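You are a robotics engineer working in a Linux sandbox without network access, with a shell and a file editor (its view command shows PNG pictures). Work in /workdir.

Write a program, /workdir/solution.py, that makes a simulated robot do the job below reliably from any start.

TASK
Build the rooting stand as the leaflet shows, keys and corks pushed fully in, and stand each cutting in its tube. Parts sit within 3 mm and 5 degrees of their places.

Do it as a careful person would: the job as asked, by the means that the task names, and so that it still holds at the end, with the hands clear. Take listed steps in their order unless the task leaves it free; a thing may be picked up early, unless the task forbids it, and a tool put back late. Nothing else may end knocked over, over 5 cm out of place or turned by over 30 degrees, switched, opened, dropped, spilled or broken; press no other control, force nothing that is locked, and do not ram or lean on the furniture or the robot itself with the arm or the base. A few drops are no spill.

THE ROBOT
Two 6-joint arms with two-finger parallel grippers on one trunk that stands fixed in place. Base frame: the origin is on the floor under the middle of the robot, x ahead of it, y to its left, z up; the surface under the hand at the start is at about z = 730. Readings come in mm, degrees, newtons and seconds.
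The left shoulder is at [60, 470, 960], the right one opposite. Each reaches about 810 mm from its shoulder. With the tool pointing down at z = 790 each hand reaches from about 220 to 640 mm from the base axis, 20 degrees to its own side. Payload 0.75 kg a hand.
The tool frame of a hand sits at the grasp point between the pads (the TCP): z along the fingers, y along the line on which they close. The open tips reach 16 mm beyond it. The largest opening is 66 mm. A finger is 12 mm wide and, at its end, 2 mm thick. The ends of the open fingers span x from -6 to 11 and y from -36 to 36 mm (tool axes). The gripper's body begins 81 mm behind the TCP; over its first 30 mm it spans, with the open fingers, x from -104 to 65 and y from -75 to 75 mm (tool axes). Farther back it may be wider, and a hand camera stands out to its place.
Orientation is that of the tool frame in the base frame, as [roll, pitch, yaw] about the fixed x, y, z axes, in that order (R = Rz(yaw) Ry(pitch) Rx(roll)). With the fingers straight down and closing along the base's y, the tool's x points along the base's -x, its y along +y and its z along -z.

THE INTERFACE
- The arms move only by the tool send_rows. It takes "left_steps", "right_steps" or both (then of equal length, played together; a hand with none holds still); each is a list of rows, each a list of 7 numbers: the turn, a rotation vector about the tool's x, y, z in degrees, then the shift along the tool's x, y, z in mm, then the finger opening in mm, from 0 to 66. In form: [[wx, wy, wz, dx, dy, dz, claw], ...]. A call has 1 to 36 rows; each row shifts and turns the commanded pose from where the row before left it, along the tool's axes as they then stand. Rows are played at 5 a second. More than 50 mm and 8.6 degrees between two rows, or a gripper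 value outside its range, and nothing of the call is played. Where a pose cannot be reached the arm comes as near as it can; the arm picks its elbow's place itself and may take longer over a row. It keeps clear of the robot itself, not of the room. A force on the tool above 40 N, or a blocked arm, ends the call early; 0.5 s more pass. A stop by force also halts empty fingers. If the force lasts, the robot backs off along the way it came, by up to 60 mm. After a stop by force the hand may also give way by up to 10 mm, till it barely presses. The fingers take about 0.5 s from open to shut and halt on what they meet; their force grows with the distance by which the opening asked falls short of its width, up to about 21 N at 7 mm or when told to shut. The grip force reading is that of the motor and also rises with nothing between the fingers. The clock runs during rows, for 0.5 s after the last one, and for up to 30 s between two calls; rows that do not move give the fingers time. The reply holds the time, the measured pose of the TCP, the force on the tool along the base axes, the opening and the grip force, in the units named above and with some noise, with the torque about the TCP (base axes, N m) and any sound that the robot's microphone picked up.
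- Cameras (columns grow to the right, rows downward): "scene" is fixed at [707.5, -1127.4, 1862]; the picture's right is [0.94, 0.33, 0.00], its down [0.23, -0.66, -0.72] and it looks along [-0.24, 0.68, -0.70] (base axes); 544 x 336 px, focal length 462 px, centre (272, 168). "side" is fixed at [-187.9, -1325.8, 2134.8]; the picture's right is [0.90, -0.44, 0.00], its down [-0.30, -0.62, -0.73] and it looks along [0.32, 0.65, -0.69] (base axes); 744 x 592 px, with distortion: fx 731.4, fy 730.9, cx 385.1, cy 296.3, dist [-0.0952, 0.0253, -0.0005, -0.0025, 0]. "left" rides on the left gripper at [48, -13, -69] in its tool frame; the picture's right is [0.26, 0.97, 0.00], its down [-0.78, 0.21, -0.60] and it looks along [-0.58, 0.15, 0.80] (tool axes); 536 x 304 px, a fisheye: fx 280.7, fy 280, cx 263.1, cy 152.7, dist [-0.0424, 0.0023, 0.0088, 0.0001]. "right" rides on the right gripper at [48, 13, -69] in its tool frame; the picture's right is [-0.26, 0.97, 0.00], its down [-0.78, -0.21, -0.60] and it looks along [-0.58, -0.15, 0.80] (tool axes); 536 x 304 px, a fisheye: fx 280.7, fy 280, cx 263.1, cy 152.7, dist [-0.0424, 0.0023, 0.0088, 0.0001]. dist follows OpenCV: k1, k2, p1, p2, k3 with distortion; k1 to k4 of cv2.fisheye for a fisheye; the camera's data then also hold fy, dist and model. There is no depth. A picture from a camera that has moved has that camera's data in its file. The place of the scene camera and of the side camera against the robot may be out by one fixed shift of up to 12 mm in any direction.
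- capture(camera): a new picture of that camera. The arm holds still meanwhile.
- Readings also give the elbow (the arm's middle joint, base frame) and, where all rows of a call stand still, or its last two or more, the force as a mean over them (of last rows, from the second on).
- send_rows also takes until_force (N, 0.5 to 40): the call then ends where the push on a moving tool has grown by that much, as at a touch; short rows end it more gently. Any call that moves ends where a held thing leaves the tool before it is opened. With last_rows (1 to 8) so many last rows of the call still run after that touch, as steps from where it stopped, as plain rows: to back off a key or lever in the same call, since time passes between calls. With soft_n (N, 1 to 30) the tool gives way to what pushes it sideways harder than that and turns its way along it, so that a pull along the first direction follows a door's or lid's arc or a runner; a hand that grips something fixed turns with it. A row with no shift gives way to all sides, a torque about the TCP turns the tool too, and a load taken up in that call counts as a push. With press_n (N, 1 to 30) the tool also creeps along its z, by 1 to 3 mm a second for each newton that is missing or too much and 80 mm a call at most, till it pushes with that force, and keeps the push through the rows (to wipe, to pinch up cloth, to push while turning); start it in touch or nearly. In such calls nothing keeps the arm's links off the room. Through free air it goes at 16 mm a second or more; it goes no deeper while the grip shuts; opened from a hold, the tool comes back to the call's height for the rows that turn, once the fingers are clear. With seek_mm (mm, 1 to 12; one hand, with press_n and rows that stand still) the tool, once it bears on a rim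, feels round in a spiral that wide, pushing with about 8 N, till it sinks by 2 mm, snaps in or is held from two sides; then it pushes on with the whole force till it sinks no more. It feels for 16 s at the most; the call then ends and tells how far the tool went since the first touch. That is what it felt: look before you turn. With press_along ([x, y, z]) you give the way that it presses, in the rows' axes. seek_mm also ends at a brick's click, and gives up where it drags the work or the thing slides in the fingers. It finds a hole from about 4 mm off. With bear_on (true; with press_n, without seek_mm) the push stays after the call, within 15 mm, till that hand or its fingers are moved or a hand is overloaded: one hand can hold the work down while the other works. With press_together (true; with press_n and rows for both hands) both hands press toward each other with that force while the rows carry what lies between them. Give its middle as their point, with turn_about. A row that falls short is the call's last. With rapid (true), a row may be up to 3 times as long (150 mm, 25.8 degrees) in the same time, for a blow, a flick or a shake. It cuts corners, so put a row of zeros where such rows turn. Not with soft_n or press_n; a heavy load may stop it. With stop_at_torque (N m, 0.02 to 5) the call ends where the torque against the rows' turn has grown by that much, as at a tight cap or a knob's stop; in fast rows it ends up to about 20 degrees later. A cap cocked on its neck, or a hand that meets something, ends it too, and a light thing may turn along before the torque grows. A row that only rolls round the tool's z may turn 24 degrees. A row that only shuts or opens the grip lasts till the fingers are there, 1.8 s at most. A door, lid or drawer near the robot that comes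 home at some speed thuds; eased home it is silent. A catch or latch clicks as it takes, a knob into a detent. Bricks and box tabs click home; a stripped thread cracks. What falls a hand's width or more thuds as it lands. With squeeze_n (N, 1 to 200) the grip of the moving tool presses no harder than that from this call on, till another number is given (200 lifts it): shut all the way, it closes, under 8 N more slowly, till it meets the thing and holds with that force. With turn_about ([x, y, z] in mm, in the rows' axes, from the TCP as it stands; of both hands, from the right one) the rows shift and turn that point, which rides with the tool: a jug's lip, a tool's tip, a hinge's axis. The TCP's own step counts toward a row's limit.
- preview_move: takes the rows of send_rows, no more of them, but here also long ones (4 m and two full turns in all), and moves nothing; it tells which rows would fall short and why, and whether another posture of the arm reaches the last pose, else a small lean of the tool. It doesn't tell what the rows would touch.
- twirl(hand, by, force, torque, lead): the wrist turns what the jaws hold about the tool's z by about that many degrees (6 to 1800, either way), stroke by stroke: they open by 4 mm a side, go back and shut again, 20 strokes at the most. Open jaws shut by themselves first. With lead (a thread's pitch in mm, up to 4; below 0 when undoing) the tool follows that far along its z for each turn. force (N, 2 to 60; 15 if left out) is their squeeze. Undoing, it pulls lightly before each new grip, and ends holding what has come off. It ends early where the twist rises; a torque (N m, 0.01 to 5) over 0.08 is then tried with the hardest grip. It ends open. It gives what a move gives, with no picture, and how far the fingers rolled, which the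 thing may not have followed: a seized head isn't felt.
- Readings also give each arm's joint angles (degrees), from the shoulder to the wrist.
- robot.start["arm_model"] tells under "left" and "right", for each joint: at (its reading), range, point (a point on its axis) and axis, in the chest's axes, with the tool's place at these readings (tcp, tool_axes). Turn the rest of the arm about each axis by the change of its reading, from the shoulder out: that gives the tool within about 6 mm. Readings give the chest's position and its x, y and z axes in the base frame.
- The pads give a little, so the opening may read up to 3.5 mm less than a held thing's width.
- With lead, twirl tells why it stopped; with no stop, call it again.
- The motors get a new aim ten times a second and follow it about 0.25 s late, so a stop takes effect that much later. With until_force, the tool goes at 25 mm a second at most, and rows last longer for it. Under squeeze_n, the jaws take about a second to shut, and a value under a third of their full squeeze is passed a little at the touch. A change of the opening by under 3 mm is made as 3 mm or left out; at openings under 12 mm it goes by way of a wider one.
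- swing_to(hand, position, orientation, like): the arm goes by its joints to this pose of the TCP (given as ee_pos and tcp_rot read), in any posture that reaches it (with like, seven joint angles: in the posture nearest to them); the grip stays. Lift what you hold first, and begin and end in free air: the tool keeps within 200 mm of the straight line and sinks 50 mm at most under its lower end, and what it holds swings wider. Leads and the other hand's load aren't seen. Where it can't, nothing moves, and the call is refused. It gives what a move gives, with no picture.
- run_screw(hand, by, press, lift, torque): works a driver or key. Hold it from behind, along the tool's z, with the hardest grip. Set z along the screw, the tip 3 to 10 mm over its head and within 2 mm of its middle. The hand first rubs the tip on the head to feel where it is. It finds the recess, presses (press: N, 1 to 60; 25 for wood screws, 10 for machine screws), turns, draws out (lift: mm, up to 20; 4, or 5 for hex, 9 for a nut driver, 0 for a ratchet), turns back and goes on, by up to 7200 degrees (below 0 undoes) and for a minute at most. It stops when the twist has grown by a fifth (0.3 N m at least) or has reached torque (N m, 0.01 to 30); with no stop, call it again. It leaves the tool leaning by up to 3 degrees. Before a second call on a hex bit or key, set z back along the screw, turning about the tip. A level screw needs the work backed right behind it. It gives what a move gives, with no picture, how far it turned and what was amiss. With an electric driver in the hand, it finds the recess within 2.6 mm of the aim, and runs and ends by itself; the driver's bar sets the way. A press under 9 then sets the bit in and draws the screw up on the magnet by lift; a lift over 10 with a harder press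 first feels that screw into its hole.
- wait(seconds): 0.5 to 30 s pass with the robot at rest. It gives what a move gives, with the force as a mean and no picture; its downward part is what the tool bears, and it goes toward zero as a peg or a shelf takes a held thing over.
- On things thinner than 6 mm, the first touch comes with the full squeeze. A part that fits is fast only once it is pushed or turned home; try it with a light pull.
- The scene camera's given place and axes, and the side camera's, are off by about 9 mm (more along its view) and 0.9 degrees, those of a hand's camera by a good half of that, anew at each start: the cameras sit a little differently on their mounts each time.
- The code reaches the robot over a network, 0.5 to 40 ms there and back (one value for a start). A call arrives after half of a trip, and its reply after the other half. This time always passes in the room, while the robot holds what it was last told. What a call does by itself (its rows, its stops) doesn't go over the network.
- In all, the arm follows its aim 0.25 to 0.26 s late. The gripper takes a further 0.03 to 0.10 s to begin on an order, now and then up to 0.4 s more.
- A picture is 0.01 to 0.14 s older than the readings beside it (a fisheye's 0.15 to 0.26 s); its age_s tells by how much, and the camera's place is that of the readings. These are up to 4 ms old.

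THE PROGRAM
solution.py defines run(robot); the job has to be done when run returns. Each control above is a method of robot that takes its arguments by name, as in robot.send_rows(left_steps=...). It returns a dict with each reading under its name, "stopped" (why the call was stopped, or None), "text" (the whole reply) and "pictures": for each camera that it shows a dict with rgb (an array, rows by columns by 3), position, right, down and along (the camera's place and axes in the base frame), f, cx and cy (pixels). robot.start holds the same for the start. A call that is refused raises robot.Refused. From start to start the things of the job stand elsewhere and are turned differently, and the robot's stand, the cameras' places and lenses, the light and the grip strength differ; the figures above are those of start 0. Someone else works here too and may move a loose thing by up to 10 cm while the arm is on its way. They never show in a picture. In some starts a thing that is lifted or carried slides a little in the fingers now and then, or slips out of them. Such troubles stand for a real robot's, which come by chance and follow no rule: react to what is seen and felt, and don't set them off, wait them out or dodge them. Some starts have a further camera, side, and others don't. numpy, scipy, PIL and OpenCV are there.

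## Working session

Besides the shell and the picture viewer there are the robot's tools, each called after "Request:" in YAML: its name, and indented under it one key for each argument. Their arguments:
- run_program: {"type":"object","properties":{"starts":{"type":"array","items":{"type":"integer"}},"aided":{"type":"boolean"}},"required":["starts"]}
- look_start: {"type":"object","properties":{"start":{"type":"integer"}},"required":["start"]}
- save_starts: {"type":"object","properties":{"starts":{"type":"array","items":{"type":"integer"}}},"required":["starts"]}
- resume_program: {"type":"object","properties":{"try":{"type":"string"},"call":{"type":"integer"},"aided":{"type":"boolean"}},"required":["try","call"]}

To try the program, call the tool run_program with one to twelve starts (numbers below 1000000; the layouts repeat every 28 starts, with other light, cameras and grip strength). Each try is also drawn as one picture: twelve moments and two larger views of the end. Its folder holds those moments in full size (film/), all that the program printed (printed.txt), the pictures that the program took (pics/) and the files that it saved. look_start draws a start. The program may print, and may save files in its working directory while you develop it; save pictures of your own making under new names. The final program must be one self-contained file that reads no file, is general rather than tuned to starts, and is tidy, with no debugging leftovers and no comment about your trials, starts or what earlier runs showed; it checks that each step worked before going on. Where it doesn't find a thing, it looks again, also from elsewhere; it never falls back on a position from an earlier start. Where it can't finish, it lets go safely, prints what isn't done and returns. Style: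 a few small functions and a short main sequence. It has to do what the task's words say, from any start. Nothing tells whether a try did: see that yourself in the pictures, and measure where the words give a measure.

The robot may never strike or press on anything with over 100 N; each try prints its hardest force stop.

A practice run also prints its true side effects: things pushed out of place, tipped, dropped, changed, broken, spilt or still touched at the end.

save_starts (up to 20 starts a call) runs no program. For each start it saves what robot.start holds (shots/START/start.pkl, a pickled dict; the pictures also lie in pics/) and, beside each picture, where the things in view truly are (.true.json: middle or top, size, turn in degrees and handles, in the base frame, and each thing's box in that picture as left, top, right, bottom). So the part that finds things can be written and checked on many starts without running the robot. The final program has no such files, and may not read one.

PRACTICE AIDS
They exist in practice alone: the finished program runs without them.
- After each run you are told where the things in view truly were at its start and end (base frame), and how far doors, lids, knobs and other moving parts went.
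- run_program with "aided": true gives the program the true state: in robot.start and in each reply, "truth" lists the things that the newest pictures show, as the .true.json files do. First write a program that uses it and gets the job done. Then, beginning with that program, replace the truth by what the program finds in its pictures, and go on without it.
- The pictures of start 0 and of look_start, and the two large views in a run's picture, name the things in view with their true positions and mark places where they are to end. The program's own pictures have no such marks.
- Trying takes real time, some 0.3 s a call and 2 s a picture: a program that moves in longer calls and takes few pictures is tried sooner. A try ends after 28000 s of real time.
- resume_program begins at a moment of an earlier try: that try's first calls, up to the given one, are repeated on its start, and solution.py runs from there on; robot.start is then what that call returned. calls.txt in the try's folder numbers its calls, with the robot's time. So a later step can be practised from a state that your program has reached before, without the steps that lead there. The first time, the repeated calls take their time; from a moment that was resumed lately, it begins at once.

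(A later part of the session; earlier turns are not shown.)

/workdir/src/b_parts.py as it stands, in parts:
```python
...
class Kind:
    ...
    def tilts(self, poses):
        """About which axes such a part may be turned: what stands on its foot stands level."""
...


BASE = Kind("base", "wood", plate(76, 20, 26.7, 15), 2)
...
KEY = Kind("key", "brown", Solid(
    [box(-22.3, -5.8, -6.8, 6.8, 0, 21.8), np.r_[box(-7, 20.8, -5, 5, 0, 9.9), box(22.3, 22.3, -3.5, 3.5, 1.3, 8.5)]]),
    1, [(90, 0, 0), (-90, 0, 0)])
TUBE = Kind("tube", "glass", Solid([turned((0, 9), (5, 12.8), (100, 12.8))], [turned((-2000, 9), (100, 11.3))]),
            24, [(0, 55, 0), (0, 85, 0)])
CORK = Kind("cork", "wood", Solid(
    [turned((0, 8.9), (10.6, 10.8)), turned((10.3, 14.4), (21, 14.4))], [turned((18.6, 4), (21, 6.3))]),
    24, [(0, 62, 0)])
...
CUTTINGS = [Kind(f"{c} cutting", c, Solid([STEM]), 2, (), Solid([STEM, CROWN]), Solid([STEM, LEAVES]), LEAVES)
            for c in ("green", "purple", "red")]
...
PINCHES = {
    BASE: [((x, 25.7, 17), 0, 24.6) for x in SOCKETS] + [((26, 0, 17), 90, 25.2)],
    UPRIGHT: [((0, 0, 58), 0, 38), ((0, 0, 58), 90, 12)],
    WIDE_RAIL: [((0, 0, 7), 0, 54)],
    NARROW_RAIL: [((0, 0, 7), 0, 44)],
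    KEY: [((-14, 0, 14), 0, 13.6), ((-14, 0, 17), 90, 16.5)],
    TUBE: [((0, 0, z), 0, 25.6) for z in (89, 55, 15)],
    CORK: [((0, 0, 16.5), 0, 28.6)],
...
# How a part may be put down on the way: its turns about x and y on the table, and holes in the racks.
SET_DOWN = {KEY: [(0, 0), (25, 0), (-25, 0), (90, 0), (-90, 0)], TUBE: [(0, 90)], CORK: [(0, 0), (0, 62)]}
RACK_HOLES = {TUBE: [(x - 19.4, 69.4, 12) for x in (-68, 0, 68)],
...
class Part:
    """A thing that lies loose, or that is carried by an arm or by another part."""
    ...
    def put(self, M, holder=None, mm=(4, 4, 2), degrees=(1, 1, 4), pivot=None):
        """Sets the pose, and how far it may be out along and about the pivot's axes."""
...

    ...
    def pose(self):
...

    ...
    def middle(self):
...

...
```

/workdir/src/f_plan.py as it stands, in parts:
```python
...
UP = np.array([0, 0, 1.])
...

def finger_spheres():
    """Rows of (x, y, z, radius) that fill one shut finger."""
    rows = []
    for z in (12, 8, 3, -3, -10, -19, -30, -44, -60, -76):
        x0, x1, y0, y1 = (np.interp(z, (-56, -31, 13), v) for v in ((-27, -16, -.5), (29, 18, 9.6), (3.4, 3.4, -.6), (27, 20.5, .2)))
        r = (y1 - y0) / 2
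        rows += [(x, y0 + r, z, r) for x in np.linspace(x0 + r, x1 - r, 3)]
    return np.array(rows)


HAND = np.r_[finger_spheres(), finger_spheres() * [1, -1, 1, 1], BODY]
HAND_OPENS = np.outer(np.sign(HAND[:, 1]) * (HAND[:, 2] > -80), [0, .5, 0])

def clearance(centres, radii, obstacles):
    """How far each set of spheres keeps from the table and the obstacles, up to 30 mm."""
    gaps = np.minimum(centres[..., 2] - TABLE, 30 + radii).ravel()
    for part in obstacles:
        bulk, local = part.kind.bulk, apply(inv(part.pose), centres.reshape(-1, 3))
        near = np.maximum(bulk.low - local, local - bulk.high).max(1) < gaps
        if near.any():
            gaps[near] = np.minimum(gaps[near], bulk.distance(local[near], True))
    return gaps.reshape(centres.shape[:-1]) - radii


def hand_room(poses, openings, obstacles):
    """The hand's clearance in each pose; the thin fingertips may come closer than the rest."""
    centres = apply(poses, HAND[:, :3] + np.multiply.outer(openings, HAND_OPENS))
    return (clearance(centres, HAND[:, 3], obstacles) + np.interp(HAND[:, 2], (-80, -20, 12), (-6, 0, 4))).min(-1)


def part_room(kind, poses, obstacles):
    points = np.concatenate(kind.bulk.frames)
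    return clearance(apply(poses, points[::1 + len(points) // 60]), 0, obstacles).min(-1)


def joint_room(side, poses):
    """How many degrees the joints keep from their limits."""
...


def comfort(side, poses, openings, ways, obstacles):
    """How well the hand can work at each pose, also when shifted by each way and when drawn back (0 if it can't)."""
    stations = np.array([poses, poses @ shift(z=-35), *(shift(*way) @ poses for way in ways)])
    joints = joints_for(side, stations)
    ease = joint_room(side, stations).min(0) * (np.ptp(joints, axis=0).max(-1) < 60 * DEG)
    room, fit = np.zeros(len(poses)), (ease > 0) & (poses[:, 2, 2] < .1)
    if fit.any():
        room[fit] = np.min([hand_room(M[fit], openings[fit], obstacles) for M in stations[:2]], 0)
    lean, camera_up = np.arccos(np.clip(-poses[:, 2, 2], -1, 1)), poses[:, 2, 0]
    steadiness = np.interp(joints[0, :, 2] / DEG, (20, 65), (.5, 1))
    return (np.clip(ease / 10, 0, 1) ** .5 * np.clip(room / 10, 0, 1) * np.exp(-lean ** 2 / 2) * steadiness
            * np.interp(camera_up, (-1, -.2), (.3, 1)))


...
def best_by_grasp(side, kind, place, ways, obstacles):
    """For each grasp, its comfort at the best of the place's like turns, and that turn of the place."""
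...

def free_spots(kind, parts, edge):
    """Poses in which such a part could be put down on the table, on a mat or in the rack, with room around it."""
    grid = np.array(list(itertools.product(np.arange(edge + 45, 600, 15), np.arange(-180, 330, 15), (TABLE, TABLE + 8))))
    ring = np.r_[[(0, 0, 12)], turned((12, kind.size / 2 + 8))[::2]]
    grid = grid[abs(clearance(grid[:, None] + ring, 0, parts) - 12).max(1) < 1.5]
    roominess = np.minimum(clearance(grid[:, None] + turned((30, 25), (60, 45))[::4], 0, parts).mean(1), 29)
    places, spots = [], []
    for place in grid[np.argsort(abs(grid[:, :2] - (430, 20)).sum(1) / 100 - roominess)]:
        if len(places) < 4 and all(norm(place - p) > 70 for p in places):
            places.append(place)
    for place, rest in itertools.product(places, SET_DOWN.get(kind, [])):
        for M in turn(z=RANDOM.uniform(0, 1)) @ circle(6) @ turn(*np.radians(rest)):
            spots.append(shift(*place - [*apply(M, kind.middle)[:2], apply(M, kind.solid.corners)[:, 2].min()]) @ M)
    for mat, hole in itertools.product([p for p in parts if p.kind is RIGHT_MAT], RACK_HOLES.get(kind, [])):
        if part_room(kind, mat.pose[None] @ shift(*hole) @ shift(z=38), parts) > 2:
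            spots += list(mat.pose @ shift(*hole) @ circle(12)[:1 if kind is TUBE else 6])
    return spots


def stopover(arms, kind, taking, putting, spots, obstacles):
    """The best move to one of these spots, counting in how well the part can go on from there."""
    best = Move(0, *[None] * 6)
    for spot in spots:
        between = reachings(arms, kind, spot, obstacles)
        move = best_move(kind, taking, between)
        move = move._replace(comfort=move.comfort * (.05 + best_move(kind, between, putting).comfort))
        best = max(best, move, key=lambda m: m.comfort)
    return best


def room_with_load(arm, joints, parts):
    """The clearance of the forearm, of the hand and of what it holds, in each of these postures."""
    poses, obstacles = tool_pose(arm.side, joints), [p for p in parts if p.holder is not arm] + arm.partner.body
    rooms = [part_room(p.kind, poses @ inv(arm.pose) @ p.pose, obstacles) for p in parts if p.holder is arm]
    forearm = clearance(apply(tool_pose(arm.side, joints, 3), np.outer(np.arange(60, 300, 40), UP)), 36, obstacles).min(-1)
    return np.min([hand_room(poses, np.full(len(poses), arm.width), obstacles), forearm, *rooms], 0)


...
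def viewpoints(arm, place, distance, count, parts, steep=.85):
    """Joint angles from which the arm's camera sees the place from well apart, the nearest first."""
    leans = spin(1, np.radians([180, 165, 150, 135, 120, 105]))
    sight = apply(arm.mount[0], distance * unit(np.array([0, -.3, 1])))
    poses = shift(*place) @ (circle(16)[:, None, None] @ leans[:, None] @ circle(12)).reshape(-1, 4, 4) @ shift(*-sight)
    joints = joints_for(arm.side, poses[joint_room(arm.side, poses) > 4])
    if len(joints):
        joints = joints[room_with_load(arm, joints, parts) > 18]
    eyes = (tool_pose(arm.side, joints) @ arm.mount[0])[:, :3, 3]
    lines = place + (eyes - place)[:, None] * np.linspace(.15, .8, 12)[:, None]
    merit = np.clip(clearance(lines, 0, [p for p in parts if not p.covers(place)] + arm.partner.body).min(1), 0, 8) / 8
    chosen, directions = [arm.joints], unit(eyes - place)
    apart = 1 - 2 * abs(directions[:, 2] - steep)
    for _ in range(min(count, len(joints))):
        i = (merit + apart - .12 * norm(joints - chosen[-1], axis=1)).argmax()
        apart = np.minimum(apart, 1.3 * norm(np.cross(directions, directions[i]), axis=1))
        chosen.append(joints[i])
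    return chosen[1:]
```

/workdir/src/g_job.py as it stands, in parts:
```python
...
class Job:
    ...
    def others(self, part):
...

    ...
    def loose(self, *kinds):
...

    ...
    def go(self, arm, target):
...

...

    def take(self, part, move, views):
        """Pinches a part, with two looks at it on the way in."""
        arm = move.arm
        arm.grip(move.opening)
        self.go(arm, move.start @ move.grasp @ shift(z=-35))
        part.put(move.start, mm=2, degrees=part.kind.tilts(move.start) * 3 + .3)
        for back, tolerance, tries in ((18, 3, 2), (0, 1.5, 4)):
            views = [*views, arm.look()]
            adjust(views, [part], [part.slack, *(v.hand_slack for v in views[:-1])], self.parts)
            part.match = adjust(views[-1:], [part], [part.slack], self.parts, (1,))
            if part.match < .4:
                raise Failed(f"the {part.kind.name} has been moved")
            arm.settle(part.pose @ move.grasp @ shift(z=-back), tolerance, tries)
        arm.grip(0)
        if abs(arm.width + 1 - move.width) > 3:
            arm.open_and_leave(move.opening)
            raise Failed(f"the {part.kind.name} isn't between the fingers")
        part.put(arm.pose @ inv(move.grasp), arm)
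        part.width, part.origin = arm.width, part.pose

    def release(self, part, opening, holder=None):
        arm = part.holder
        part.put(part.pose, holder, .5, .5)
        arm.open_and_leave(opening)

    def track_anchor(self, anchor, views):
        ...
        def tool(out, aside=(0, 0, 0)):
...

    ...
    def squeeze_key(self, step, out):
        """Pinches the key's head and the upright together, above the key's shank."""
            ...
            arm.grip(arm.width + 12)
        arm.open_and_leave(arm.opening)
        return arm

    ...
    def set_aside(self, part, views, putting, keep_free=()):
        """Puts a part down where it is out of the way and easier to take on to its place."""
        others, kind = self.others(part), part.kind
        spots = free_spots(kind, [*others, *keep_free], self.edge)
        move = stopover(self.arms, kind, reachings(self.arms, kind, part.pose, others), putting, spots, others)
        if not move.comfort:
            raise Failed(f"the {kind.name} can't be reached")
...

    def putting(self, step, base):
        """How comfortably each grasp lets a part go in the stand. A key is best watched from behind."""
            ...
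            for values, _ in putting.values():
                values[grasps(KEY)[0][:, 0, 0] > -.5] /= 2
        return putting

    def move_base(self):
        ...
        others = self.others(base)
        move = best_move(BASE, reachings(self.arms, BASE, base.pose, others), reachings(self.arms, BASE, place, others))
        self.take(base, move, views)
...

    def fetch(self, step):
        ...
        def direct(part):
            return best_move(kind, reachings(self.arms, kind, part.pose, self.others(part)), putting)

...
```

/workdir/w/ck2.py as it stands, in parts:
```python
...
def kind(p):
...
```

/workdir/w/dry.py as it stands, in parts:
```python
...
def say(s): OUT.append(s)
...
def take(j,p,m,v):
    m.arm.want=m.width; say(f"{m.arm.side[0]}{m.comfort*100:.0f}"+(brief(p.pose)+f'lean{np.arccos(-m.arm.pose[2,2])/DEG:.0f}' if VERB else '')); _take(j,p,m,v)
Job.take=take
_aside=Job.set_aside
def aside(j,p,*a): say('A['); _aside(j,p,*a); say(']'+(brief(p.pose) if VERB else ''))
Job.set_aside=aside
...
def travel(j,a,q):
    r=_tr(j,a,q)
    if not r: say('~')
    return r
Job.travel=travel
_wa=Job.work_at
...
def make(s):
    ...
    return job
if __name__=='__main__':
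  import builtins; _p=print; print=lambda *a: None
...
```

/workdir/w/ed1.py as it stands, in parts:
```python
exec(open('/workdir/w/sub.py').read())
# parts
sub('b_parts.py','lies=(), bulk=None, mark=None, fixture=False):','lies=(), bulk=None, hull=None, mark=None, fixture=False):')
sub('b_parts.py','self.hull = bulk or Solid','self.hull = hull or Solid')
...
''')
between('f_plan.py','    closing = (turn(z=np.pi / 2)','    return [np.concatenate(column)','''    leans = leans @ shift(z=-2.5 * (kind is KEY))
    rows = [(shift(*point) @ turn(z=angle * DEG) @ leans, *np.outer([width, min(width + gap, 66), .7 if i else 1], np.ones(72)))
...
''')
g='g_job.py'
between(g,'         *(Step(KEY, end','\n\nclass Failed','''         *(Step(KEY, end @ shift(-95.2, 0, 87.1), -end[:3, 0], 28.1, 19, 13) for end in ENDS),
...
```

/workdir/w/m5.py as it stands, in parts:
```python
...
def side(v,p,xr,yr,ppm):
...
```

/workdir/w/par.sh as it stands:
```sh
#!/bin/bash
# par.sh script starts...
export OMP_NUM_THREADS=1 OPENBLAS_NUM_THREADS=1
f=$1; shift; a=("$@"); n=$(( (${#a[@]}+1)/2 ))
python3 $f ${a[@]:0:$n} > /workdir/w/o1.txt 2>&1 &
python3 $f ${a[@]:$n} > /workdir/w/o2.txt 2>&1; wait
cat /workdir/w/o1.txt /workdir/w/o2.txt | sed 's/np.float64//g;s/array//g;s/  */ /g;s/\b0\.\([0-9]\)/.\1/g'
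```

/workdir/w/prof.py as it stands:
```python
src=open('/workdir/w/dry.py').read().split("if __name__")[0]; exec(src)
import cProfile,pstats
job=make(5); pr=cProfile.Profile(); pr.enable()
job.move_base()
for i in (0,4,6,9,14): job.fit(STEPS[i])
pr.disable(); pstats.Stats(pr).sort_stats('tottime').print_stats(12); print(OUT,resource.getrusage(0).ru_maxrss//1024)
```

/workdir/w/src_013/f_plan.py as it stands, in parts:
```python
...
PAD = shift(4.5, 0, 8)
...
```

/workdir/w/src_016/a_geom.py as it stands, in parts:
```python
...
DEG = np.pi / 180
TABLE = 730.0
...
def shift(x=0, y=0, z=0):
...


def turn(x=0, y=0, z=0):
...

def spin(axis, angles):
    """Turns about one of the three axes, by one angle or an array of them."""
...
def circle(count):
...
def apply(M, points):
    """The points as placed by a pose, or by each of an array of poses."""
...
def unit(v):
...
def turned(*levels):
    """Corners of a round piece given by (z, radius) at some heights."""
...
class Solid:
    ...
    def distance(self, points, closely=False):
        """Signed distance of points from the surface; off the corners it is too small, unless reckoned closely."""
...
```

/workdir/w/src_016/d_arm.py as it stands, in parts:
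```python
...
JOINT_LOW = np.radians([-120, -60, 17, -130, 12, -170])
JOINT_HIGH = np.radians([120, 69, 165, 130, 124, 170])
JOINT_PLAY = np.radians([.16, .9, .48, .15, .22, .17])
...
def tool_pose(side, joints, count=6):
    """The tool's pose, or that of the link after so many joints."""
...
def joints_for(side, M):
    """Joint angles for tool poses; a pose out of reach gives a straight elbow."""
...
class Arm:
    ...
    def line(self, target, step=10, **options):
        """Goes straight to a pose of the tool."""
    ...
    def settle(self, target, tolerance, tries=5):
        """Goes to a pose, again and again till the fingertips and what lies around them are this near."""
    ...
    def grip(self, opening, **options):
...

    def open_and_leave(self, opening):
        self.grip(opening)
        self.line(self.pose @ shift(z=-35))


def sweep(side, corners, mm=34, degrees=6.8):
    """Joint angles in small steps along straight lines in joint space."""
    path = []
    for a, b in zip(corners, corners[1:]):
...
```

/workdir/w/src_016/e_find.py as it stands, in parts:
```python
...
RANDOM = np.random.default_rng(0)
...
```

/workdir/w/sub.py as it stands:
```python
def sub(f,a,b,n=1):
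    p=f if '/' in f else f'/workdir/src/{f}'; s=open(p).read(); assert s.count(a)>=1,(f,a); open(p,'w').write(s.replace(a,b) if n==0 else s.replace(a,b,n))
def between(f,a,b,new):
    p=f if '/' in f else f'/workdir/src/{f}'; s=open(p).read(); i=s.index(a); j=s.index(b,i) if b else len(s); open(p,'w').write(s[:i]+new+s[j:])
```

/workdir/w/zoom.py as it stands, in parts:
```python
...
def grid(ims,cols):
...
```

```bash
cd /workdir; cat > w/ed2.py <<'EOF'
exec(open('/workdir/w/sub.py').read())
between('f_plan.py','def clearance(','def hand_room','''def clearance(centres, radii, obstacles):
    """How far each set of spheres keeps from the table and the obstacles, up to 24 mm."""
    gaps = np.minimum(centres[..., 2] - TABLE, 24 + radii).ravel()
    points = centres.reshape(-1, 3).T.copy()
    low, high = (points - gaps).min(1, initial=np.inf), (points + gaps).max(1, initial=-np.inf)
    for part in obstacles:
        bulk, M = part.kind.bulk, part.pose
        corners = apply(M, bulk.corners)
        if (corners.max(0) > low).all() and (corners.min(0) < high).all():
            local = M[:3, :3].T @ (points - M[:3, 3:])
            near = np.flatnonzero(np.maximum(bulk.low[:, None] - local, local - bulk.high[:, None]).max(0) < gaps)
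            for some in np.split(near, range(1000, len(near), 1000)):
                gaps[some] = np.minimum(gaps[some], bulk.distance(local[:, some].T, True))
    return gaps.reshape(centres.shape[:-1]) - radii


''')
between('f_plan.py','    room, fit = np.zeros','    lean, camera_up','''    room = 10. * (ease > 0) * (poses[:, 2, 2] < .1)
    for M, among in ((poses, []), (poses, obstacles[-1:]), (poses, obstacles), (stations[1], obstacles)):
        fit = np.flatnonzero(room > 0)
        for some in np.split(fit, range(400, len(fit), 400)):
            room[some] = np.minimum(room[some], hand_room(M[some], openings[some], among))
''')
sub('f_plan.py','np.minimum(clearance(grid[:, None] + turned((30, 25), (60, 45))[::4], 0, parts).mean(1), 29)','np.minimum(clearance(grid[:, None] + turned((30, 25), (60, 45))[::4], 0, parts).mean(1), 23.5)')
EOF
python3 w/ed2.py; OMP_NUM_THREADS=1 python3 w/prof.py | cut -c1-150 | tail -22|head -14;  OMP_NUM_THREADS=1 python3 w/prof.py | tail -1; w/par.sh w/q1.py 6 18 10 13 16 25 2 8 9 15 27 4 12
```

```text
         4225359 function calls (4220790 primitive calls) in 9.948 seconds

   Ordered by: internal time
   List reduced from 252 to 12 due to restriction <12>

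   ncalls  tottime  percall  cumtime  percall filename:lineno(function)
     9262    1.327    0.000    1.797    0.000 solution_src:158(distance)
     2332    1.001    0.000    5.320    0.002 solution_src:882(clearance)
   224952    0.841    0.000    0.841    0.000 {method 'reduce' of 'numpy.ufunc' objects}
   113919    0.619    0.000    0.619    0.000 {Rodrigues}
    57436    0.504    0.000    0.553    0.000 solution_src:50(apply)
   113919    0.493    0.000    1.641    0.000 solution_src:21(pose)
    54113    0.429    0.000    1.494    0.000 solution_src:90(follow)
['<views0>', 'r3', '<views0>', '<views0>', 'l78', '<views0>', 'l85', 'wr89', '<views0>', 'r76', '<views0>', 'r76', 'wl53', '<views0>', 'r19'] 121
6 tube [653. -64. 742.] [5.1 s14 tw-0 lean38 az18 roll17 cam-.5 elb48 table] [7.9 s12 tw16 lean36 az18 roll-5 cam+.6 elb48 tube]
18 tube [ 704. -147. 756.] [.3 s51 tw-0 lean54 az5 roll5 cam-.8 elb48 purple] [4.1 s23 tw-13 lean41 az4 roll-7 cam-.6 elb44 tube]
10 tube [ 731. -281. 741.] [3.4 s12 tw0 lean26 az36 roll17 cam-.3 elb44 table] [4.5 s15 tw-20 lean27 az36 roll10 cam-.4 elb44 tube]
13 tube [667. -73. 766.] [7.4 s23 tw-0 lean42 az20 roll11 cam-.6 elb48 tube] [8.0 s13 tw-18 lean41 az19 roll-1 cam-.7 elb49 tube]
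16 tube [ 633. -136. 767.] [7.4 s60 tw0 lean32 az-4 roll5 cam+.5 elb45 tube] [8.1 s66 tw-14 lean41 az7 roll-9 cam-.6 elb58 tube]
25 tube [666. -99. 756.] [7.4 s17 tw0 lean34 az24 roll9 cam-.5 elb51 tube] [8.3 s10 tw-15 lean30 az33 roll-19 cam+.4 elb51 tube]
2 tube [ 668. -233. 742.] [7.4 s16 tw-0 lean14 az58 roll12 cam-.1 elb41 tube] [8.1 s31 tw-10 lean16 az34 roll7 cam-.2 elb41 tube]
8 tube [ 711. -219. 765.] [7.4 s36 tw0 lean45 az-1 roll1 cam-.7 elb57 tube] [8.3 s13 tw16 lean41 az11 roll2 cam+.7 elb68 tube]
9 tube [ 679. -322. 741.] [7.4 s47 tw-0 lean21 az3 roll1 cam-.4 elb50 tube] [8.1 s59 tw14 lean14 az28 roll4 cam-.2 elb44 tube]
15 tube [ 642. -189. 772.] [7.4 s40 tw0 lean41 az4 roll3 cam-.6 elb73 tube] [8.1 s78 tw-13 lean54 az-17 roll-21 cam-.7 elb57 tube]
27 tube [651. -52. 757.] [7.4 s30 tw-0 lean44 az33 roll21 cam-.6 elb51 tube] [8.1 s14 tw-15 lean37 az34 roll10 cam-.6 elb47 tube]
4 cork [ 680. -131. 743.] [7.2 s14 tw-0 lean47 az19 roll1 cam-.7 elb51 purple] [7.7 s16 tw-5 lean49 az17 roll-4 cam-.7 elb52 cork]
12 cork [ 684. -336. 741.] [5.7 s17 tw0 lean30 az49 roll-21 cam+.4 elb56 table] [6.5 s17 tw-14 lean27 az55 roll16 cam-.4 elb43 cork]
```

```bash
cd /workdir; cat > w/ed3.py <<'EOF'
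exec(open('/workdir/w/sub.py').read())
sub('f_plan.py','up to 24 mm','up to 30 mm'); sub('f_plan.py','24 + radii','30 + radii'); sub('f_plan.py','.mean(1), 23.5)','.mean(1), 29)')
EOF
python3 w/ed3.py; cat > w/q2.py <<'EOF'
exec(open('/workdir/w/dry.py').read().split("if __name__")[0])
for s in map(int,sys.argv[1:]):
    job=make(s); out=[]
    for p in job.parts:
        if p.kind in CUTTINGS: p.put(shift(*p.pose[:3,3])@turn(z=-30*DEG))
    for p in job.loose(TUBE,CORK):
        if p.pose[2,2]<.95 and p.middle[0]>600:
            r=[]
            for obs in (job.others(p),[q for q in job.others(p) if q.kind not in(BASE,TUBE,CORK)]):
                v,_=best_by_grasp('right',p.kind,p.pose,(45*UP,),obs); r.append(f'{v.max()*100:.1f}/{(v>0).sum()}')
            out.append(f"{p.kind.name} {p.middle.round()} {r}")
    print(s,*out)
EOF
w/par.sh w/q2.py 6 18 10 13 16 25 2 8 9 15 27 4 12 0 3 7
```

```text
6 tube [653. -64. 742.] ['.0/0', '.0/0']
18 tube [ 704. -147. 756.] ['.0/0', '.0/0']
10 tube [ 731. -281. 741.] ['6.4/4', '6.4/4']
13 tube [667. -73. 766.] ['.0/0', '.0/0']
16 tube [ 633. -136. 767.] ['23.5/34', '23.5/38']
25 tube [666. -99. 756.] ['.0/0', '37.3/28']
2 tube [ 668. -233. 742.] ['19.3/10', '19.3/10']
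8 tube [ 711. -219. 765.] ['.0/0', '36.3/36']
9 tube [ 679. -322. 741.] ['40.4/28', '40.4/40']
15 tube [ 642. -189. 772.] ['43.1/36', '65.6/96']
27 tube [651. -52. 757.] ['.0/0', '20.6/12']
4 cork [ 680. -131. 743.] ['.0/0', '.0/0']
12 cork [ 684. -336. 741.] ['.0/0', '.0/0']
0 cork [ 620. -295. 742.] ['58.8/20', '58.8/20']
3 cork [ 632. -240. 742.] ['21.3/8', '21.3/8']
7 cork [ 617. -130. 743.] ['10.9/8', '73.1/20']
```

```bash
cd /workdir; cat > w/q3.py <<'EOF'
exec(open('/workdir/w/dry.py').read().split("if __name__")[0])
def opt(side,p,obs,zr,opening):
    n=20000; R=RANDOM
    lo=np.array([zr[0],-np.pi,-np.pi]); hi=np.array([zr[1],np.pi,np.pi]); X=R.uniform(lo,hi,(n,3))
    for it,sd in enumerate((.1,.05,.02,.01,0)):
        G=spin(2,X[:,1])@spin(1,X[:,2])@inv(PAD); G[:,2,3]+=X[:,0]; P=p.pose@G; S=np.array([P,P@shift(z=-35),shift(z=45)@P])
        e=joint_room(side,S).min(0); ok=(e>-3)&(P[:,2,2]<.1); sc=e-50.; op=np.full(ok.sum(),opening)
        sc[ok]=np.minimum(e[ok],np.minimum(hand_room(P[ok],op,obs),hand_room(S[1][ok],op,obs)))
        o=np.argsort(-sc)[:30]
        if sd: X=np.clip(X[o].repeat(60,0)+R.normal(size=(1800,3))*sd*(hi-lo)/2,lo,hi)
    i=o[0]; T=P[i:i+1]; op=np.array([opening]); lim=min(obs,key=lambda q:hand_room(T,op,[q])[0]); J=joints_for(side,S[:,i])/DEG
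    return f"[{sc[i]:.1f} c{comfort(side,T,op,(45*UP,),obs)[0]:.2f} s{X[i,0]:.0f} lean{np.arccos(-T[0,2,2])/DEG:.0f} roll{np.arcsin(T[0,2,1])/DEG:.0f} cam{T[0,2,0]:+.1f} {J[0].round()} ptp{np.ptp(J,axis=0).max():.0f} {lim.kind.name[:6] if hand_room(T,op,[lim])[0]<hand_room(T,op,[])[0] else 'table'}]"
for s in map(int,sys.argv[1:]):
    job=make(s); out=[]
    for p in job.parts:
        if p.kind in CUTTINGS: p.put(shift(*p.pose[:3,3])@turn(z=-30*DEG))
    for p in job.loose(TUBE,CORK):
        if p.pose[2,2]<.95 and p.middle[0]>600:
            obs=[q for q in job.others(p) if q.kind not in(BASE,TUBE)]+[p]
            print(s,p.kind.name,p.middle.round(),opt('right',p,obs,(8,92) if p.kind is TUBE else (15,17),p.kind.extent[0]+10))
print([j['range'] for j in job.arms[0].robot.start['arm_model']['right']['joints']] if 'joints' in job.arms[0].robot.start['arm_model']['right'] else job.arms[0].robot.start['arm_model']['right'])
EOF
w/par.sh w/q3.py 6 18 10 13 8 25 27 4 12 2 | cut -c1-700
```

```text
6 tube [653. -64. 742.] [3.3 c0.09 s8 lean38 roll15 cam-.6 [ 41. 66. 48. -28. 35. 70.] ptp11 mat wi]
18 tube [ 704. -147. 756.] [-1.5 c0.00 s11 lean45 roll-8 cam-.7 [ 37. 71. 41. -47. 46. 63.] ptp12 purple]
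10 tube [ 731. -281. 741.] [3.1 c0.10 s27 lean30 roll17 cam-.4 [14. 66. 45. 12. 40. 14.] ptp10 table]
13 tube [667. -73. 766.] [.5 c0.01 s23 lean44 roll6 cam-.7 [ 40. 68. 43. -37. 35. 63.] ptp13 mat wi]
8 tube [ 711. -219. 765.] [8.3 c0.26 s42 lean50 roll3 cam-.8 [ 27. 60. 61. -61. 22. 79.] ptp18 tube]
{'at': [50.25, 6.94, .0, 77.5, -.01, 96.51, 50.03], 'range': [[-175.0, 175.0], [-104.0, 70.0], [.0, .0], [2.0, 178.0], [-175.0, 175.0], [-105.0, 126.0], [-175.0, 175.0]], 'point': [[60.0, -470.0, -48.0], [60.0, -470.0, .0], [60.0, -470.0, .0], [121.0, -396.7, 290.6], [248.3, -243.6, 310.0], [311.9, -167.1, 319.7], [310.8, -168.4, 214.9]], 'axis': [[.0, .0, 1.0], [-.7689, .6394, .0], [.0, .0, .0], [-.7689, .6394, .0], [.6364, .7653, .0969], [-.7689, .6394, -.0002], [-.0105, -.0129, -.9999]], 'slides': [False, False, False, False, False, False, False], 'tcp': [309.9, -169.7, 120.0], 'tool_axes': [[-.9999, -.003, .0097], [-.0031, .9999, -.0129], [-.0097, -.0129, -.9999]]}
25 tube [666. -99. 756.] [8.4 c0.45 s8 lean38 roll20 cam-.5 [31. 59. 60. 15. 24. 13.] ptp10 tube]
27 tube [651. -52. 757.] [5.1 c0.17 s19 lean43 roll27 cam-.5 [35. 64. 53. 16. 22. 19.] ptp12 mat wi]
4 cork [ 680. -131. 743.] [.1 c0.00 s17 lean41 roll1 cam-.7 [ 31. 69. 42. -16. 30. 24.] ptp14 purple]
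12 cork [ 684. -336. 741.] [1.0 c0.02 s17 lean44 roll-37 cam+.4 [ -0. 68. 47. 50. 58. 145.] ptp6 tray]
2 tube [ 668. -233. 742.] [6.3 c0.32 s52 lean24 roll12 cam-.4 [20. 63. 49. 4. 44. 23.] ptp8 table]
{'at': [59.95, 9.92, .0, 74.96, .01, 96.07, 59.72], 'range': [[-175.0, 175.0], [-104.0, 70.0], [.0, .0], [2.0, 178.0], [-175.0, 175.0], [-105.0, 126.0], [-175.0, 175.0]], 'point': [[60.0, -470.0, -48.0], [60.0, -470.0, .0], [60.0, -470.0, .0], [115.3, -374.5, 285.3], [215.0, -202.1, 303.1], [264.9, -115.9, 312.1], [264.0, -117.4, 207.3]], 'axis': [[.0, .0, 1.0], [-.8656, .5008, .0], [.0, .0, .0], [-.8656, .5008, .0], [.4988, .8621, .0893], [-.8656, .5008, .0003], [-.0085, -.0142, -.9999]], 'slides': [False, False, False, False, False, False, False], 'tcp': [263.3, -118.7, 112.3], 'tool_axes': [[-1.0, -.0031, .0078], [-.0032, .9999, -.0142], [-.0077, -.0142, -.9999]]}
```

```bash
cd /workdir; cat w/map.py | head -30; python3 w/map.py 6 13 18 4 12 10
```

```text
exec(open('/workdir/w/p1.py').read().split("if __name__")[0])
def topmap(parts,title,extra=(),k=.62):
    im=np.full((int(620*k),int(620*k),3),235,np.uint8); f=lambda P:np.c_[(P[:,0]-200)*k,(160-P[:,1])*k].round().astype(np.int32)
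    col={'tube':(255,160,0),'cork':(0,120,255),'key':(0,0,120),'green cutting':(0,160,0),'purple cutting':(160,0,160),'red cutting':(0,0,255)}
    for p in parts:
        for fr in p.kind.bulk.frames: cv2.polylines(im,[cv2.convexHull(f(apply(p.pose,fr)))],True,col.get(p.kind.name,(120,120,120)),1,cv2.LINE_AA)
        if p.kind in(TUBE,CORK) and p.pose[2,2]<.99: cv2.circle(im,tuple(f(apply(p.pose,[(0,0,p.kind.extent[2])]))[0].tolist()),3,(0,0,0),-1)
    for P in extra: cv2.polylines(im,[cv2.convexHull(f(P))],True,(0,0,0),1,cv2.LINE_AA)
    for r in(600,700): cv2.circle(im,tuple(f(np.array([[60,-470]]))[0].tolist()),int(r*k),(200,200,255),1)
    return cv2.putText(im,title,(5,15),0,.5,(0,0,0))
if __name__=='__main__':
    ims=[topmap(scene(s),str(s)) for s in map(int,sys.argv[1:])]; ims+=[ims[0]*0]*(-len(ims)%4)
    cv2.imwrite('/workdir/w/a.png',np.vstack([np.hstack(ims[i:i+4]) for i in range(0,len(ims),4)]))
```

View /workdir/w/a.png

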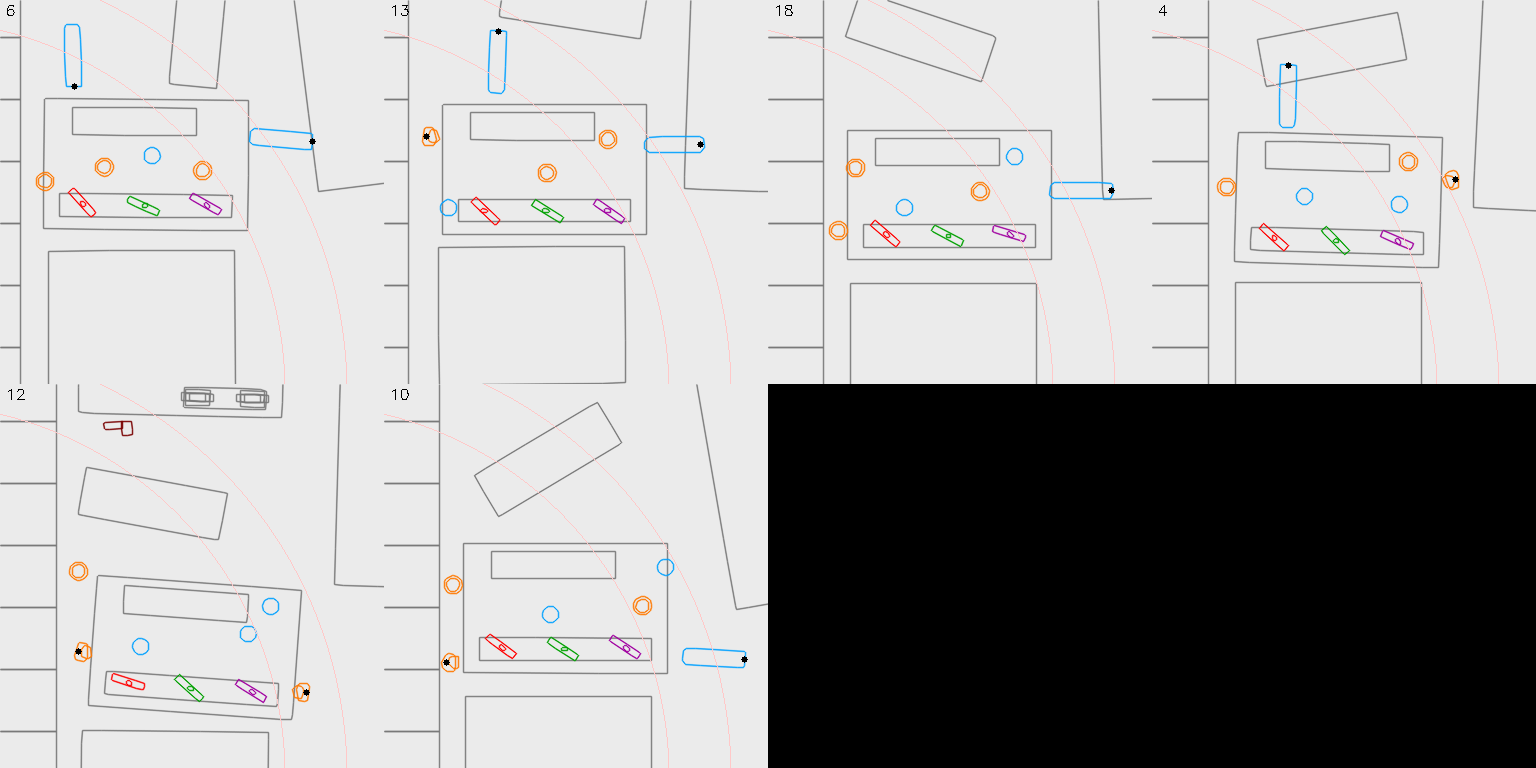

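```bash
cd /workdir; cat > w/ed4.py <<'EOF'
exec(open('/workdir/w/sub.py').read())
f='f_plan.py'; g='g_job.py'
sub('d_arm.py','[120, 69, 165','[120, 70, 165')
between(f,'def hand_room(','def part_room','''def hand_room(poses, openings, obstacles):
    """The hand's clearance in each pose; the thin fingertips may come closer than the rest."""
    centres = apply(poses, HAND[:, :3] + np.multiply.outer(openings, HAND_OPENS))
    gaps = clearance(centres, HAND[:, 3], obstacles)
    return np.maximum(gaps + np.interp(HAND[:, 2], (-80, -20, 12), (-6, 0, 4)), np.minimum(gaps, gaps / 4)).min(-1)


''')
between(f,'def comfort(','def free_spots','''def retreats(poses):
    """Two ways to draw the open fingers off what they pinch: straight back, or as steeply up as they allow."""
    steep = poses.copy()
    steep[..., :3, 3] += 35 * unit(UP - poses[..., :3, 1] * poses[..., 2:3, 1])
    return np.array([poses @ shift(z=-35), steep])


def comfort(side, poses, openings, ways, obstacles):
    """How well the hand can work at each pose, also when shifted by each way and when drawn back (0 if it can't)."""
    def room_at(stations, among, wanted):
        room, fit = np.zeros(len(poses)), np.flatnonzero(wanted > 0)
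        for some in np.split(fit, range(400, len(fit), 400)):
            room[some] = hand_room(stations[some], openings[some], among)
        return room

    stations = np.array([poses, poses @ shift(z=-35), *(shift(*way) @ poses for way in ways)])
    joints = joints_for(side, stations)
    ease = joint_room(side, stations).min(0) * (np.ptp(joints, axis=0).max(-1) < 60 * DEG) * (poses[:, 2, 2] < .1)
    room = room_at(poses, obstacles, room_at(poses, obstacles[-1:], ease))
    back, steep = retreats(poses)
    behind = room_at(back, obstacles, room)
    room = np.minimum(room, np.maximum(behind, room_at(steep, obstacles, room * (behind < 4))))
    lean, camera_up = np.arccos(np.clip(-poses[:, 2, 2], -1, 1)), poses[:, 2, 0]
    steadiness = np.interp(joints[0, :, 2] / DEG, (20, 65), (.5, 1))
    return (np.clip(ease / 10, 0, 1) ** .5 * np.clip(room / 10, 0, 1) * np.exp(-lean ** 2 / 2) * steadiness
            * np.interp(camera_up, (-1, -.2), (.3, 1)))


def grasps(kind):
    """Rows of: the tool's pose in a part's frame, the part's width there, the opening before, and a rank."""
    leans = (spin(1, np.arange(36) * 10 * DEG)[:, None] @ circle(2)).reshape(-1, 4, 4) @ inv(PAD)
    leans = leans @ shift(z=-2.5 * (kind is KEY))
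    return [Grasp(shift(*point) @ turn(z=angle * DEG) @ lean, width, min(width + gap, 66), .8 if i else 1)
            for i, (point, angle, width) in enumerate(PINCHES[kind]) for gap in (10, 20) for lean in leans]


def reachings(arms, kind, place, obstacles, ways=(45 * UP,), choice=None):
    """For each arm, each grasp's comfort at the best of the place's like turns, and that turn of the place."""
    tools, _, openings, ranks = map(np.array, zip(*choice or grasps(kind)))
    places, found = place @ kind.symmetries, {}
    for arm in arms:
        values = comfort(arm.side, (places[:, None] @ tools).reshape(-1, 4, 4), np.tile(openings, len(places)), ways,
                         [*obstacles, Part(kind, place)]).reshape(len(places), -1)
        found[arm] = values.max(0) * ranks, places[values.argmax(0)]
    return found


def odd_grasps(arms, part, obstacles):
    """The best of many grasps that lie at random between the usual ones, for a round part in a tight place."""
    heights, width, rated = [point[2] for point, _, _ in PINCHES[part.kind]], PINCHES[part.kind][0][2], []
    for _ in range(8):
        choice = [Grasp(shift(z=z) @ turn(z=a) @ turn(y=b) @ inv(PAD), width, width + 10, 1)
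                  for z, a, b in RANDOM.uniform((min(heights), 0, 0), (max(heights), 7, 7), (800, 3))]
        found = reachings(arms, part.kind, part.pose, obstacles, choice=choice)
        rated += zip(np.max([values for values, _ in found.values()], 0), choice)
    return [grasp for _, grasp in sorted(rated, key=lambda r: -r[0])[:40]]


def best_move(choice, taking, putting):
    """The arm and the grasp that are most comfortable both for taking a part and for putting it down."""
    moves = []
    for arm in taking:
        (first, starts), (second, ends) = taking[arm], putting[arm]
        i = (first * second).argmax()
        moves.append(Move(first[i] * second[i], arm, *choice[i][:3], starts[i], ends[i]))
    return max(moves, key=lambda move: move.comfort)


''')
between(f,'def stopover(','def room_with_load','''def stopover(arms, part, putting, spots, obstacles):
    """The best move to one of these spots, counting in how well the part can go on from there."""
    kind, usual = part.kind, grasps(part.kind)
    choice = usual + (odd_grasps(arms, part, obstacles) if kind in (TUBE, CORK) else [])
    taking, best = reachings(arms, kind, part.pose, obstacles, choice=choice), Move(0, *[None] * 6)
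    for spot in spots:
        between = reachings(arms, kind, spot, obstacles, choice=choice)
        onward = best_move(usual, {arm: [column[:len(usual)] for column in between[arm]] for arm in arms}, putting)
        move = best_move(choice, taking, between)
        best = max(best, move._replace(comfort=move.comfort * (.05 + onward.comfort)), key=lambda m: m.comfort)
    return best


''')
sub(f,'''

def finger_spheres''','''
Grasp = namedtuple("Grasp", "tool width opening rank")
Move = namedtuple("Move", "comfort arm grasp width opening start end")


def finger_spheres''')
sub(g,'''        others, kind = self.others(part), part.kind
        spots = free_spots(kind, [*others, *keep_free], self.edge)
        move = stopover(self.arms, kind, reachings(self.arms, kind, part.pose, others), putting, spots, others)
''','''        others, kind = self.others(part), part.kind
        move = stopover(self.arms, part, putting, free_spots(kind, [*others, *keep_free], self.edge), others)
''')
sub(g,"values[grasps(KEY)[0][:, 0, 0] > -.5] /= 2","values[[grasp.tool[0, 0] > -.5 for grasp in grasps(KEY)]] /= 2")
sub(g,"best_move(BASE, ","best_move(grasps(BASE), ")
sub(g,"return best_move(kind, ","return best_move(grasps(kind), ")
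sub(g,'''        self.go(arm, move.start @ move.grasp @ shift(z=-35))
        part.put(move.start, mm=2, degrees=part.kind.tilts(move.start) * 3 + .3)
        for back, tolerance, tries in ((18, 3, 2), (0, 1.5, 4)):''','''        back = self.way_off(move.start @ move.grasp, move.opening)
        self.go(arm, shift(*back) @ move.start @ move.grasp)
        part.put(move.start, mm=2, degrees=part.kind.tilts(move.start) * 3 + .3)
        for share, tolerance, tries in ((.5, 3, 2), (0, 1.5, 4)):''')
sub(g,"arm.settle(part.pose @ move.grasp @ shift(z=-back), tolerance, tries)","arm.settle(shift(*back * share) @ part.pose @ move.grasp, tolerance, tries)")
sub(g,"            arm.open_and_leave(move.opening)\n","            self.leave(arm, move.opening)\n")
sub(g,"        arm.open_and_leave(opening)\n","        self.leave(arm, opening)\n")
sub(g,"arm.open_and_leave(arm.opening)","self.leave(arm, arm.opening)")
between('d_arm.py','\n    def open_and_leave','\n\ndef sweep','')
sub(g,'''    def take(self''','''    def way_off(self, tool, opening):
        """The shift that draws the open fingers off from this pose with the most room."""
        ends = retreats(tool)
        room = np.minimum(hand_room(ends, np.full(2, opening), self.parts), (4, 3.9))
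        return (ends[room.argmax()] - tool)[:3, 3]

    def leave(self, arm, opening):
        arm.grip(opening)
        arm.line(shift(*self.way_off(arm.pose, opening)) @ arm.pose)

    def take(self''')
sub('b_parts.py','for z in (89, 55, 15)]','for z in (89, 55, 10)]')
sub('b_parts.py','KEY: [(0, 0), (25, 0), (-25, 0), (90, 0), (-90, 0)]','KEY: [(0, 0)]')
sub(f,'''    sight = apply(arm.mount[0], distance * unit(np.array([0, -.3, 1])))
    poses = shift(*place) @ (circle(16)[:, None, None] @ leans[:, None] @ circle(12)).reshape(-1, 4, 4) @ shift(*-sight)
    joints = joints_for(arm.side, poses[joint_room(arm.side, poses) > 4])
    if len(joints):
        joints = joints[room_with_load(arm, joints, parts) > 18]
''','''    turns = shift(*place) @ (circle(16)[:, None, None] @ leans[:, None] @ circle(12)).reshape(-1, 4, 4)
    joints = np.zeros((0, 6))
    for farther in (1, 1.25, 1.5, 1.8):
        if len(joints) < 25:
            poses = turns @ shift(*-apply(arm.mount[0], farther * distance * unit(np.array([0, -.3, 1]))))
            more = joints_for(arm.side, poses[joint_room(arm.side, poses) > 4])
            joints = np.r_[joints, more[room_with_load(arm, more, parts) > 18]]
''')
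EOF
python3 w/ed4.py; sed -i "s/v,_=best_by_grasp('right',p.kind,p.pose,(45\*UP,),obs)/v,_=reachings(job.arms[1:],p.kind,p.pose,obs,choice=odd_grasps(job.arms,p,obs))[job.arms[1]]/; s/in(BASE,TUBE,CORK)\])/in(BASE,TUBE)])/; s/for obs in (job.others(p),/for obs in (/; s/(BASE,TUBE)\]):/(BASE,TUBE)],):/" w/q2.py; time w/par.sh w/q2.py 6 18 10 13 16 25 2 8 9 15 27 4 12 0 3 7
```

```text
6 tube [653. -64. 742.] ['12.1/40']
18 tube [ 704. -147. 756.] ['1.4/40']
10 tube [ 731. -281. 741.] ['11.6/40']
13 tube [667. -73. 766.] ['16.7/40']
16 tube [ 633. -136. 767.] ['60.9/40']
25 tube [666. -99. 756.] ['52.3/40']
2 tube [ 668. -233. 742.] ['34.1/40']
8 tube [ 711. -219. 765.] ['62.1/40']
9 tube [ 679. -322. 741.] ['62.2/40']
15 tube [ 642. -189. 772.] ['72.2/40']
27 tube [651. -52. 757.] ['31.7/40']
4 cork [ 680. -131. 743.] ['11.9/40']
12 cork [ 684. -336. 741.] ['9.5/40']
0 cork [ 620. -295. 742.] ['75.6/40']
3 cork [ 632. -240. 742.] ['33.0/40']
7 cork [ 617. -130. 743.] ['69.4/40']
real	0m30.175s
user	0m50.977s
sys	0m2.297s
```

```bash
cd /workdir; time timeout 570 w/par.sh w/dry.py 6 18 4 12 13 10 | cut -c1-600
```

```text
6 A[ l44 ] l6 | l100 l100 | l59 l65 | l100 wl89 A[ !the key can't be reached! A[ !the key can't be reached! A[ !the key can't be reached! A[ !the key can't be reached! A[ !the key can't be reached! GAVE UP 20s 138
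18 l7 | l97 l77 | l63 l66 | l100 wl89 l93 wl84 | r57 r59 A[ r0 ~ !the arm has no clear way! A[ r0 ~ !the arm has no clear way! A[ r0 ~ !the arm has no clear way! A[ r0 ~ !the arm has no clear way! A[ r0 ~ !the arm has no clear way! GAVE UP 71s 146
4 A[ l18 ] l7 | l95 l75 | l62 l66 | A[ !the key can't be reached! A[ !the key can't be reached! A[ !the key can't be reached! A[ !the key can't be reached! A[ !the key can't be reached! GAVE UP 16s 146
12 l5 | l76 l33 | l47 l47 | l82 wr89 A[ !the key can't be reached! A[ !the key can't be reached! A[ !the key can't be reached! A[ !the key can't be reached! A[ !the key can't be reached! GAVE UP 9s 117
13 A[ l33 ] l7 | l100 l100 | l61 l66 | l87 wl89 l86 wl89 | l82 r67 A[ r0 ] A[ l10 ] l18 | r55 wl64 r51 wl64 r19 wl64 | | A[ r2 ] l3 A[ r4 ] r4 r8 | wr33 wl3 51s 142
10 l6 | l83 l61 | l56 l56 | l88 wr89 l7 wl84 | r68 r52 A[ r0 ~ !the arm has no clear way! A[ r0 ~ !the arm has no clear way! A[ r0 ~ !the arm has no clear way! A[ r0 ] A[ r0 ] l2 | r73 wl54 r89 wl57 r51 wr61 | | r24 r36 r23 | wr33 !there is no room for the hand! 89s 143
real	2m31.360s
user	4m17.507s
sys	0m1.666s
```

```bash
cd /workdir; cat > w/ed5.py <<'EOF'
exec(open('/workdir/w/sub.py').read())
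f='f_plan.py'; g='g_job.py'
sub('b_parts.py','KEY: [(0, 0)]','KEY: [(0, 0), (25, 0), (-25, 0), (90, 0), (-90, 0)]')
between(f,'def stopover(','def room_with_load','''def stopover(arms, part, putting, spots, obstacles):
    """The best move to one of these spots, counting in how well the part can go on from there."""
    kind, best = part.kind, Move(0, *[None] * 6)
    choice = grasps(kind) + (odd_grasps(arms, part, obstacles) if kind in (TUBE, CORK) else [])
    first, taking = usable(choice, reachings(arms, kind, part.pose, obstacles, choice=choice))
    second, putting = usable(grasps(kind), putting)
    for spot in spots:
        move = best_move(first, taking, reachings(arms, kind, spot, obstacles, choice=first))
        if move.comfort > best.comfort:
            settled = spot @ turn(x=-np.arcsin(spot[2, 1])) if kind is KEY and spot[2, 2] > .5 else spot
            onward = best_move(second, reachings(arms, kind, settled, obstacles, choice=second), putting)
            best = max(best, move._replace(comfort=move.comfort * (.02 + onward.comfort) / 1.02), key=lambda m: m.comfort)
    return best


''')
sub(f,'''def best_move(''','''def usable(choice, found):
    """Leaves out the grasps that no arm can use, but for the first."""
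    keep = np.r_[0, np.flatnonzero(sum(values for values, _ in found.values()))]
    return [choice[i] for i in keep], {arm: [column[keep] for column in found[arm]] for arm in found}


def best_move(''')
d='/workdir/w/dry.py'
sub(d,'''m.arm.want=m.width; say(f"{m.arm.side[0]}{m.comfort*100:.0f}"''','''m.arm.want=m.width; cf=lambda M:comfort(m.arm.side,(M@m.grasp)[None],np.array([m.opening]),[45*UP],j.others(p)+[Part(p.kind,M)])[0]*100
    say(f"{m.arm.side[0]}{m.comfort*100:.0f}"+(f'({cf(m.start):.0f},{cf(m.end):.0f})' if m.comfort<.1 and p.kind is not BASE else '')''')
sub(d,"say(']'+","p.kind is KEY and p.pose[2,2]>.5 and p.put(p.pose@turn(x=-np.arcsin(p.pose[2,1]))); say(']'+")
sub(d,"    if not r: say('~')","""    if not r:
        say('~'); poses=tool_pose(a.side,q[None]); F=apply(tool_pose(a.side,q[None],3),np.outer(np.arange(60,300,40),UP))
        say(f'goal{room_with_load(a,q[None],j.parts)[0]:.1f} fore{clearance(F,36,j.parts).min():.0f} start{room_with_load(a,a.joints[None],j.parts)[0]:.0f}')""")
EOF
python3 w/ed5.py;  time timeout 570 w/par.sh w/dry.py 6 18 4 12 10 | cut -c1-700
```

```text
6 A[ l40 ] l6 | l100 l100 | l59 l65 | l100 wl89 A[ l0(32,31) ] A[ l0(2,18) ] l72 wl89 | l50 l23 A[ r0(11,31) ] A[ l9(27,40) ] r82 | l66 wl64 r66 wl64 r56 wl64 | | l9(32,45) A[ r3(69,68) ] r4(24,24) r16 | wr33 wl3 50s 139
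18 l7 | l97 l77 | l63 l66 | l100 wl89 l93 wl84 | r57 r59 A[ r0(2,21) ~ goal-3.6 fore-4 start24 !the arm has no clear way! A[ r0(1,8) ~ goal1.3 fore2 start24 !the arm has no clear way! A[ r0(2,14) ~ goal-1.5 fore-2 start24 !the arm has no clear way! A[ r0(2,22) ~ goal1.5 fore2 start24 !the arm has no clear way! A[ r0(2,24) ~ goal0.4 fore0 start24 !the arm has no clear way! GAVE UP 36s 141
4 A[ l17 ] l7 | l95 l75 | l62 l66 | A[ l0(38,43) ] A[ l10 ] l100 wr89 A[ l0(40,40) ] A[ l8(41,37) ] l86 wl84 | l59 r78 r43 | r56 wl62 r24 wl64 A[ r0(8,10) ] l62 wl64 | | A[ r4(57,58) ] r17 r35 r16 | wr33 wl6 47s 144
12 l5 | l76 l33 | l47 l47 | l82 wr89 A[ l0(8,25) ] A[ l7(41,37) ] l70 wl84 | r72 r84 r70 | r77 wl53 r52 wl53 A[ r5(15,63) ~ goal17.3 fore30 start0 !the arm has no clear way! A[ r4(11,67) ~ goal15.2 fore30 start1 !the arm has no clear way! A[ r3(7,62) ~ goal15.8 fore30 start1 !the arm has no clear way! A[ r1(4,67) ~ goal9.1 fore30 start22 !the arm has no clear way! A[ r1(3,69) ~ goal9.3 fore30 start19 !the arm has no clear way! GAVE UP 56s 140
10 l6 | l83 l61 | l56 l56 | l88 wr89 l7(45,51) wl84 | r68 r52 A[ r0(7,29) ~ goal7.0 fore30 start18 !the arm has no clear way! A[ r0(7,29) ~ goal15.0 fore30 start2 !the arm has no clear way! A[ r0(4,26) ~ goal15.0 fore30 start1 !the arm has no clear way! A[ r0(3,6) ] A[ l4(11,39) ] r98 | r73 wl54 r89 wl57 r51 wr61 | | r24 r36 r23 | wr33 !there is no room for the hand! 43s 143
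real	2m16.075s
user	3m53.611s
sys	0m2.311s
```

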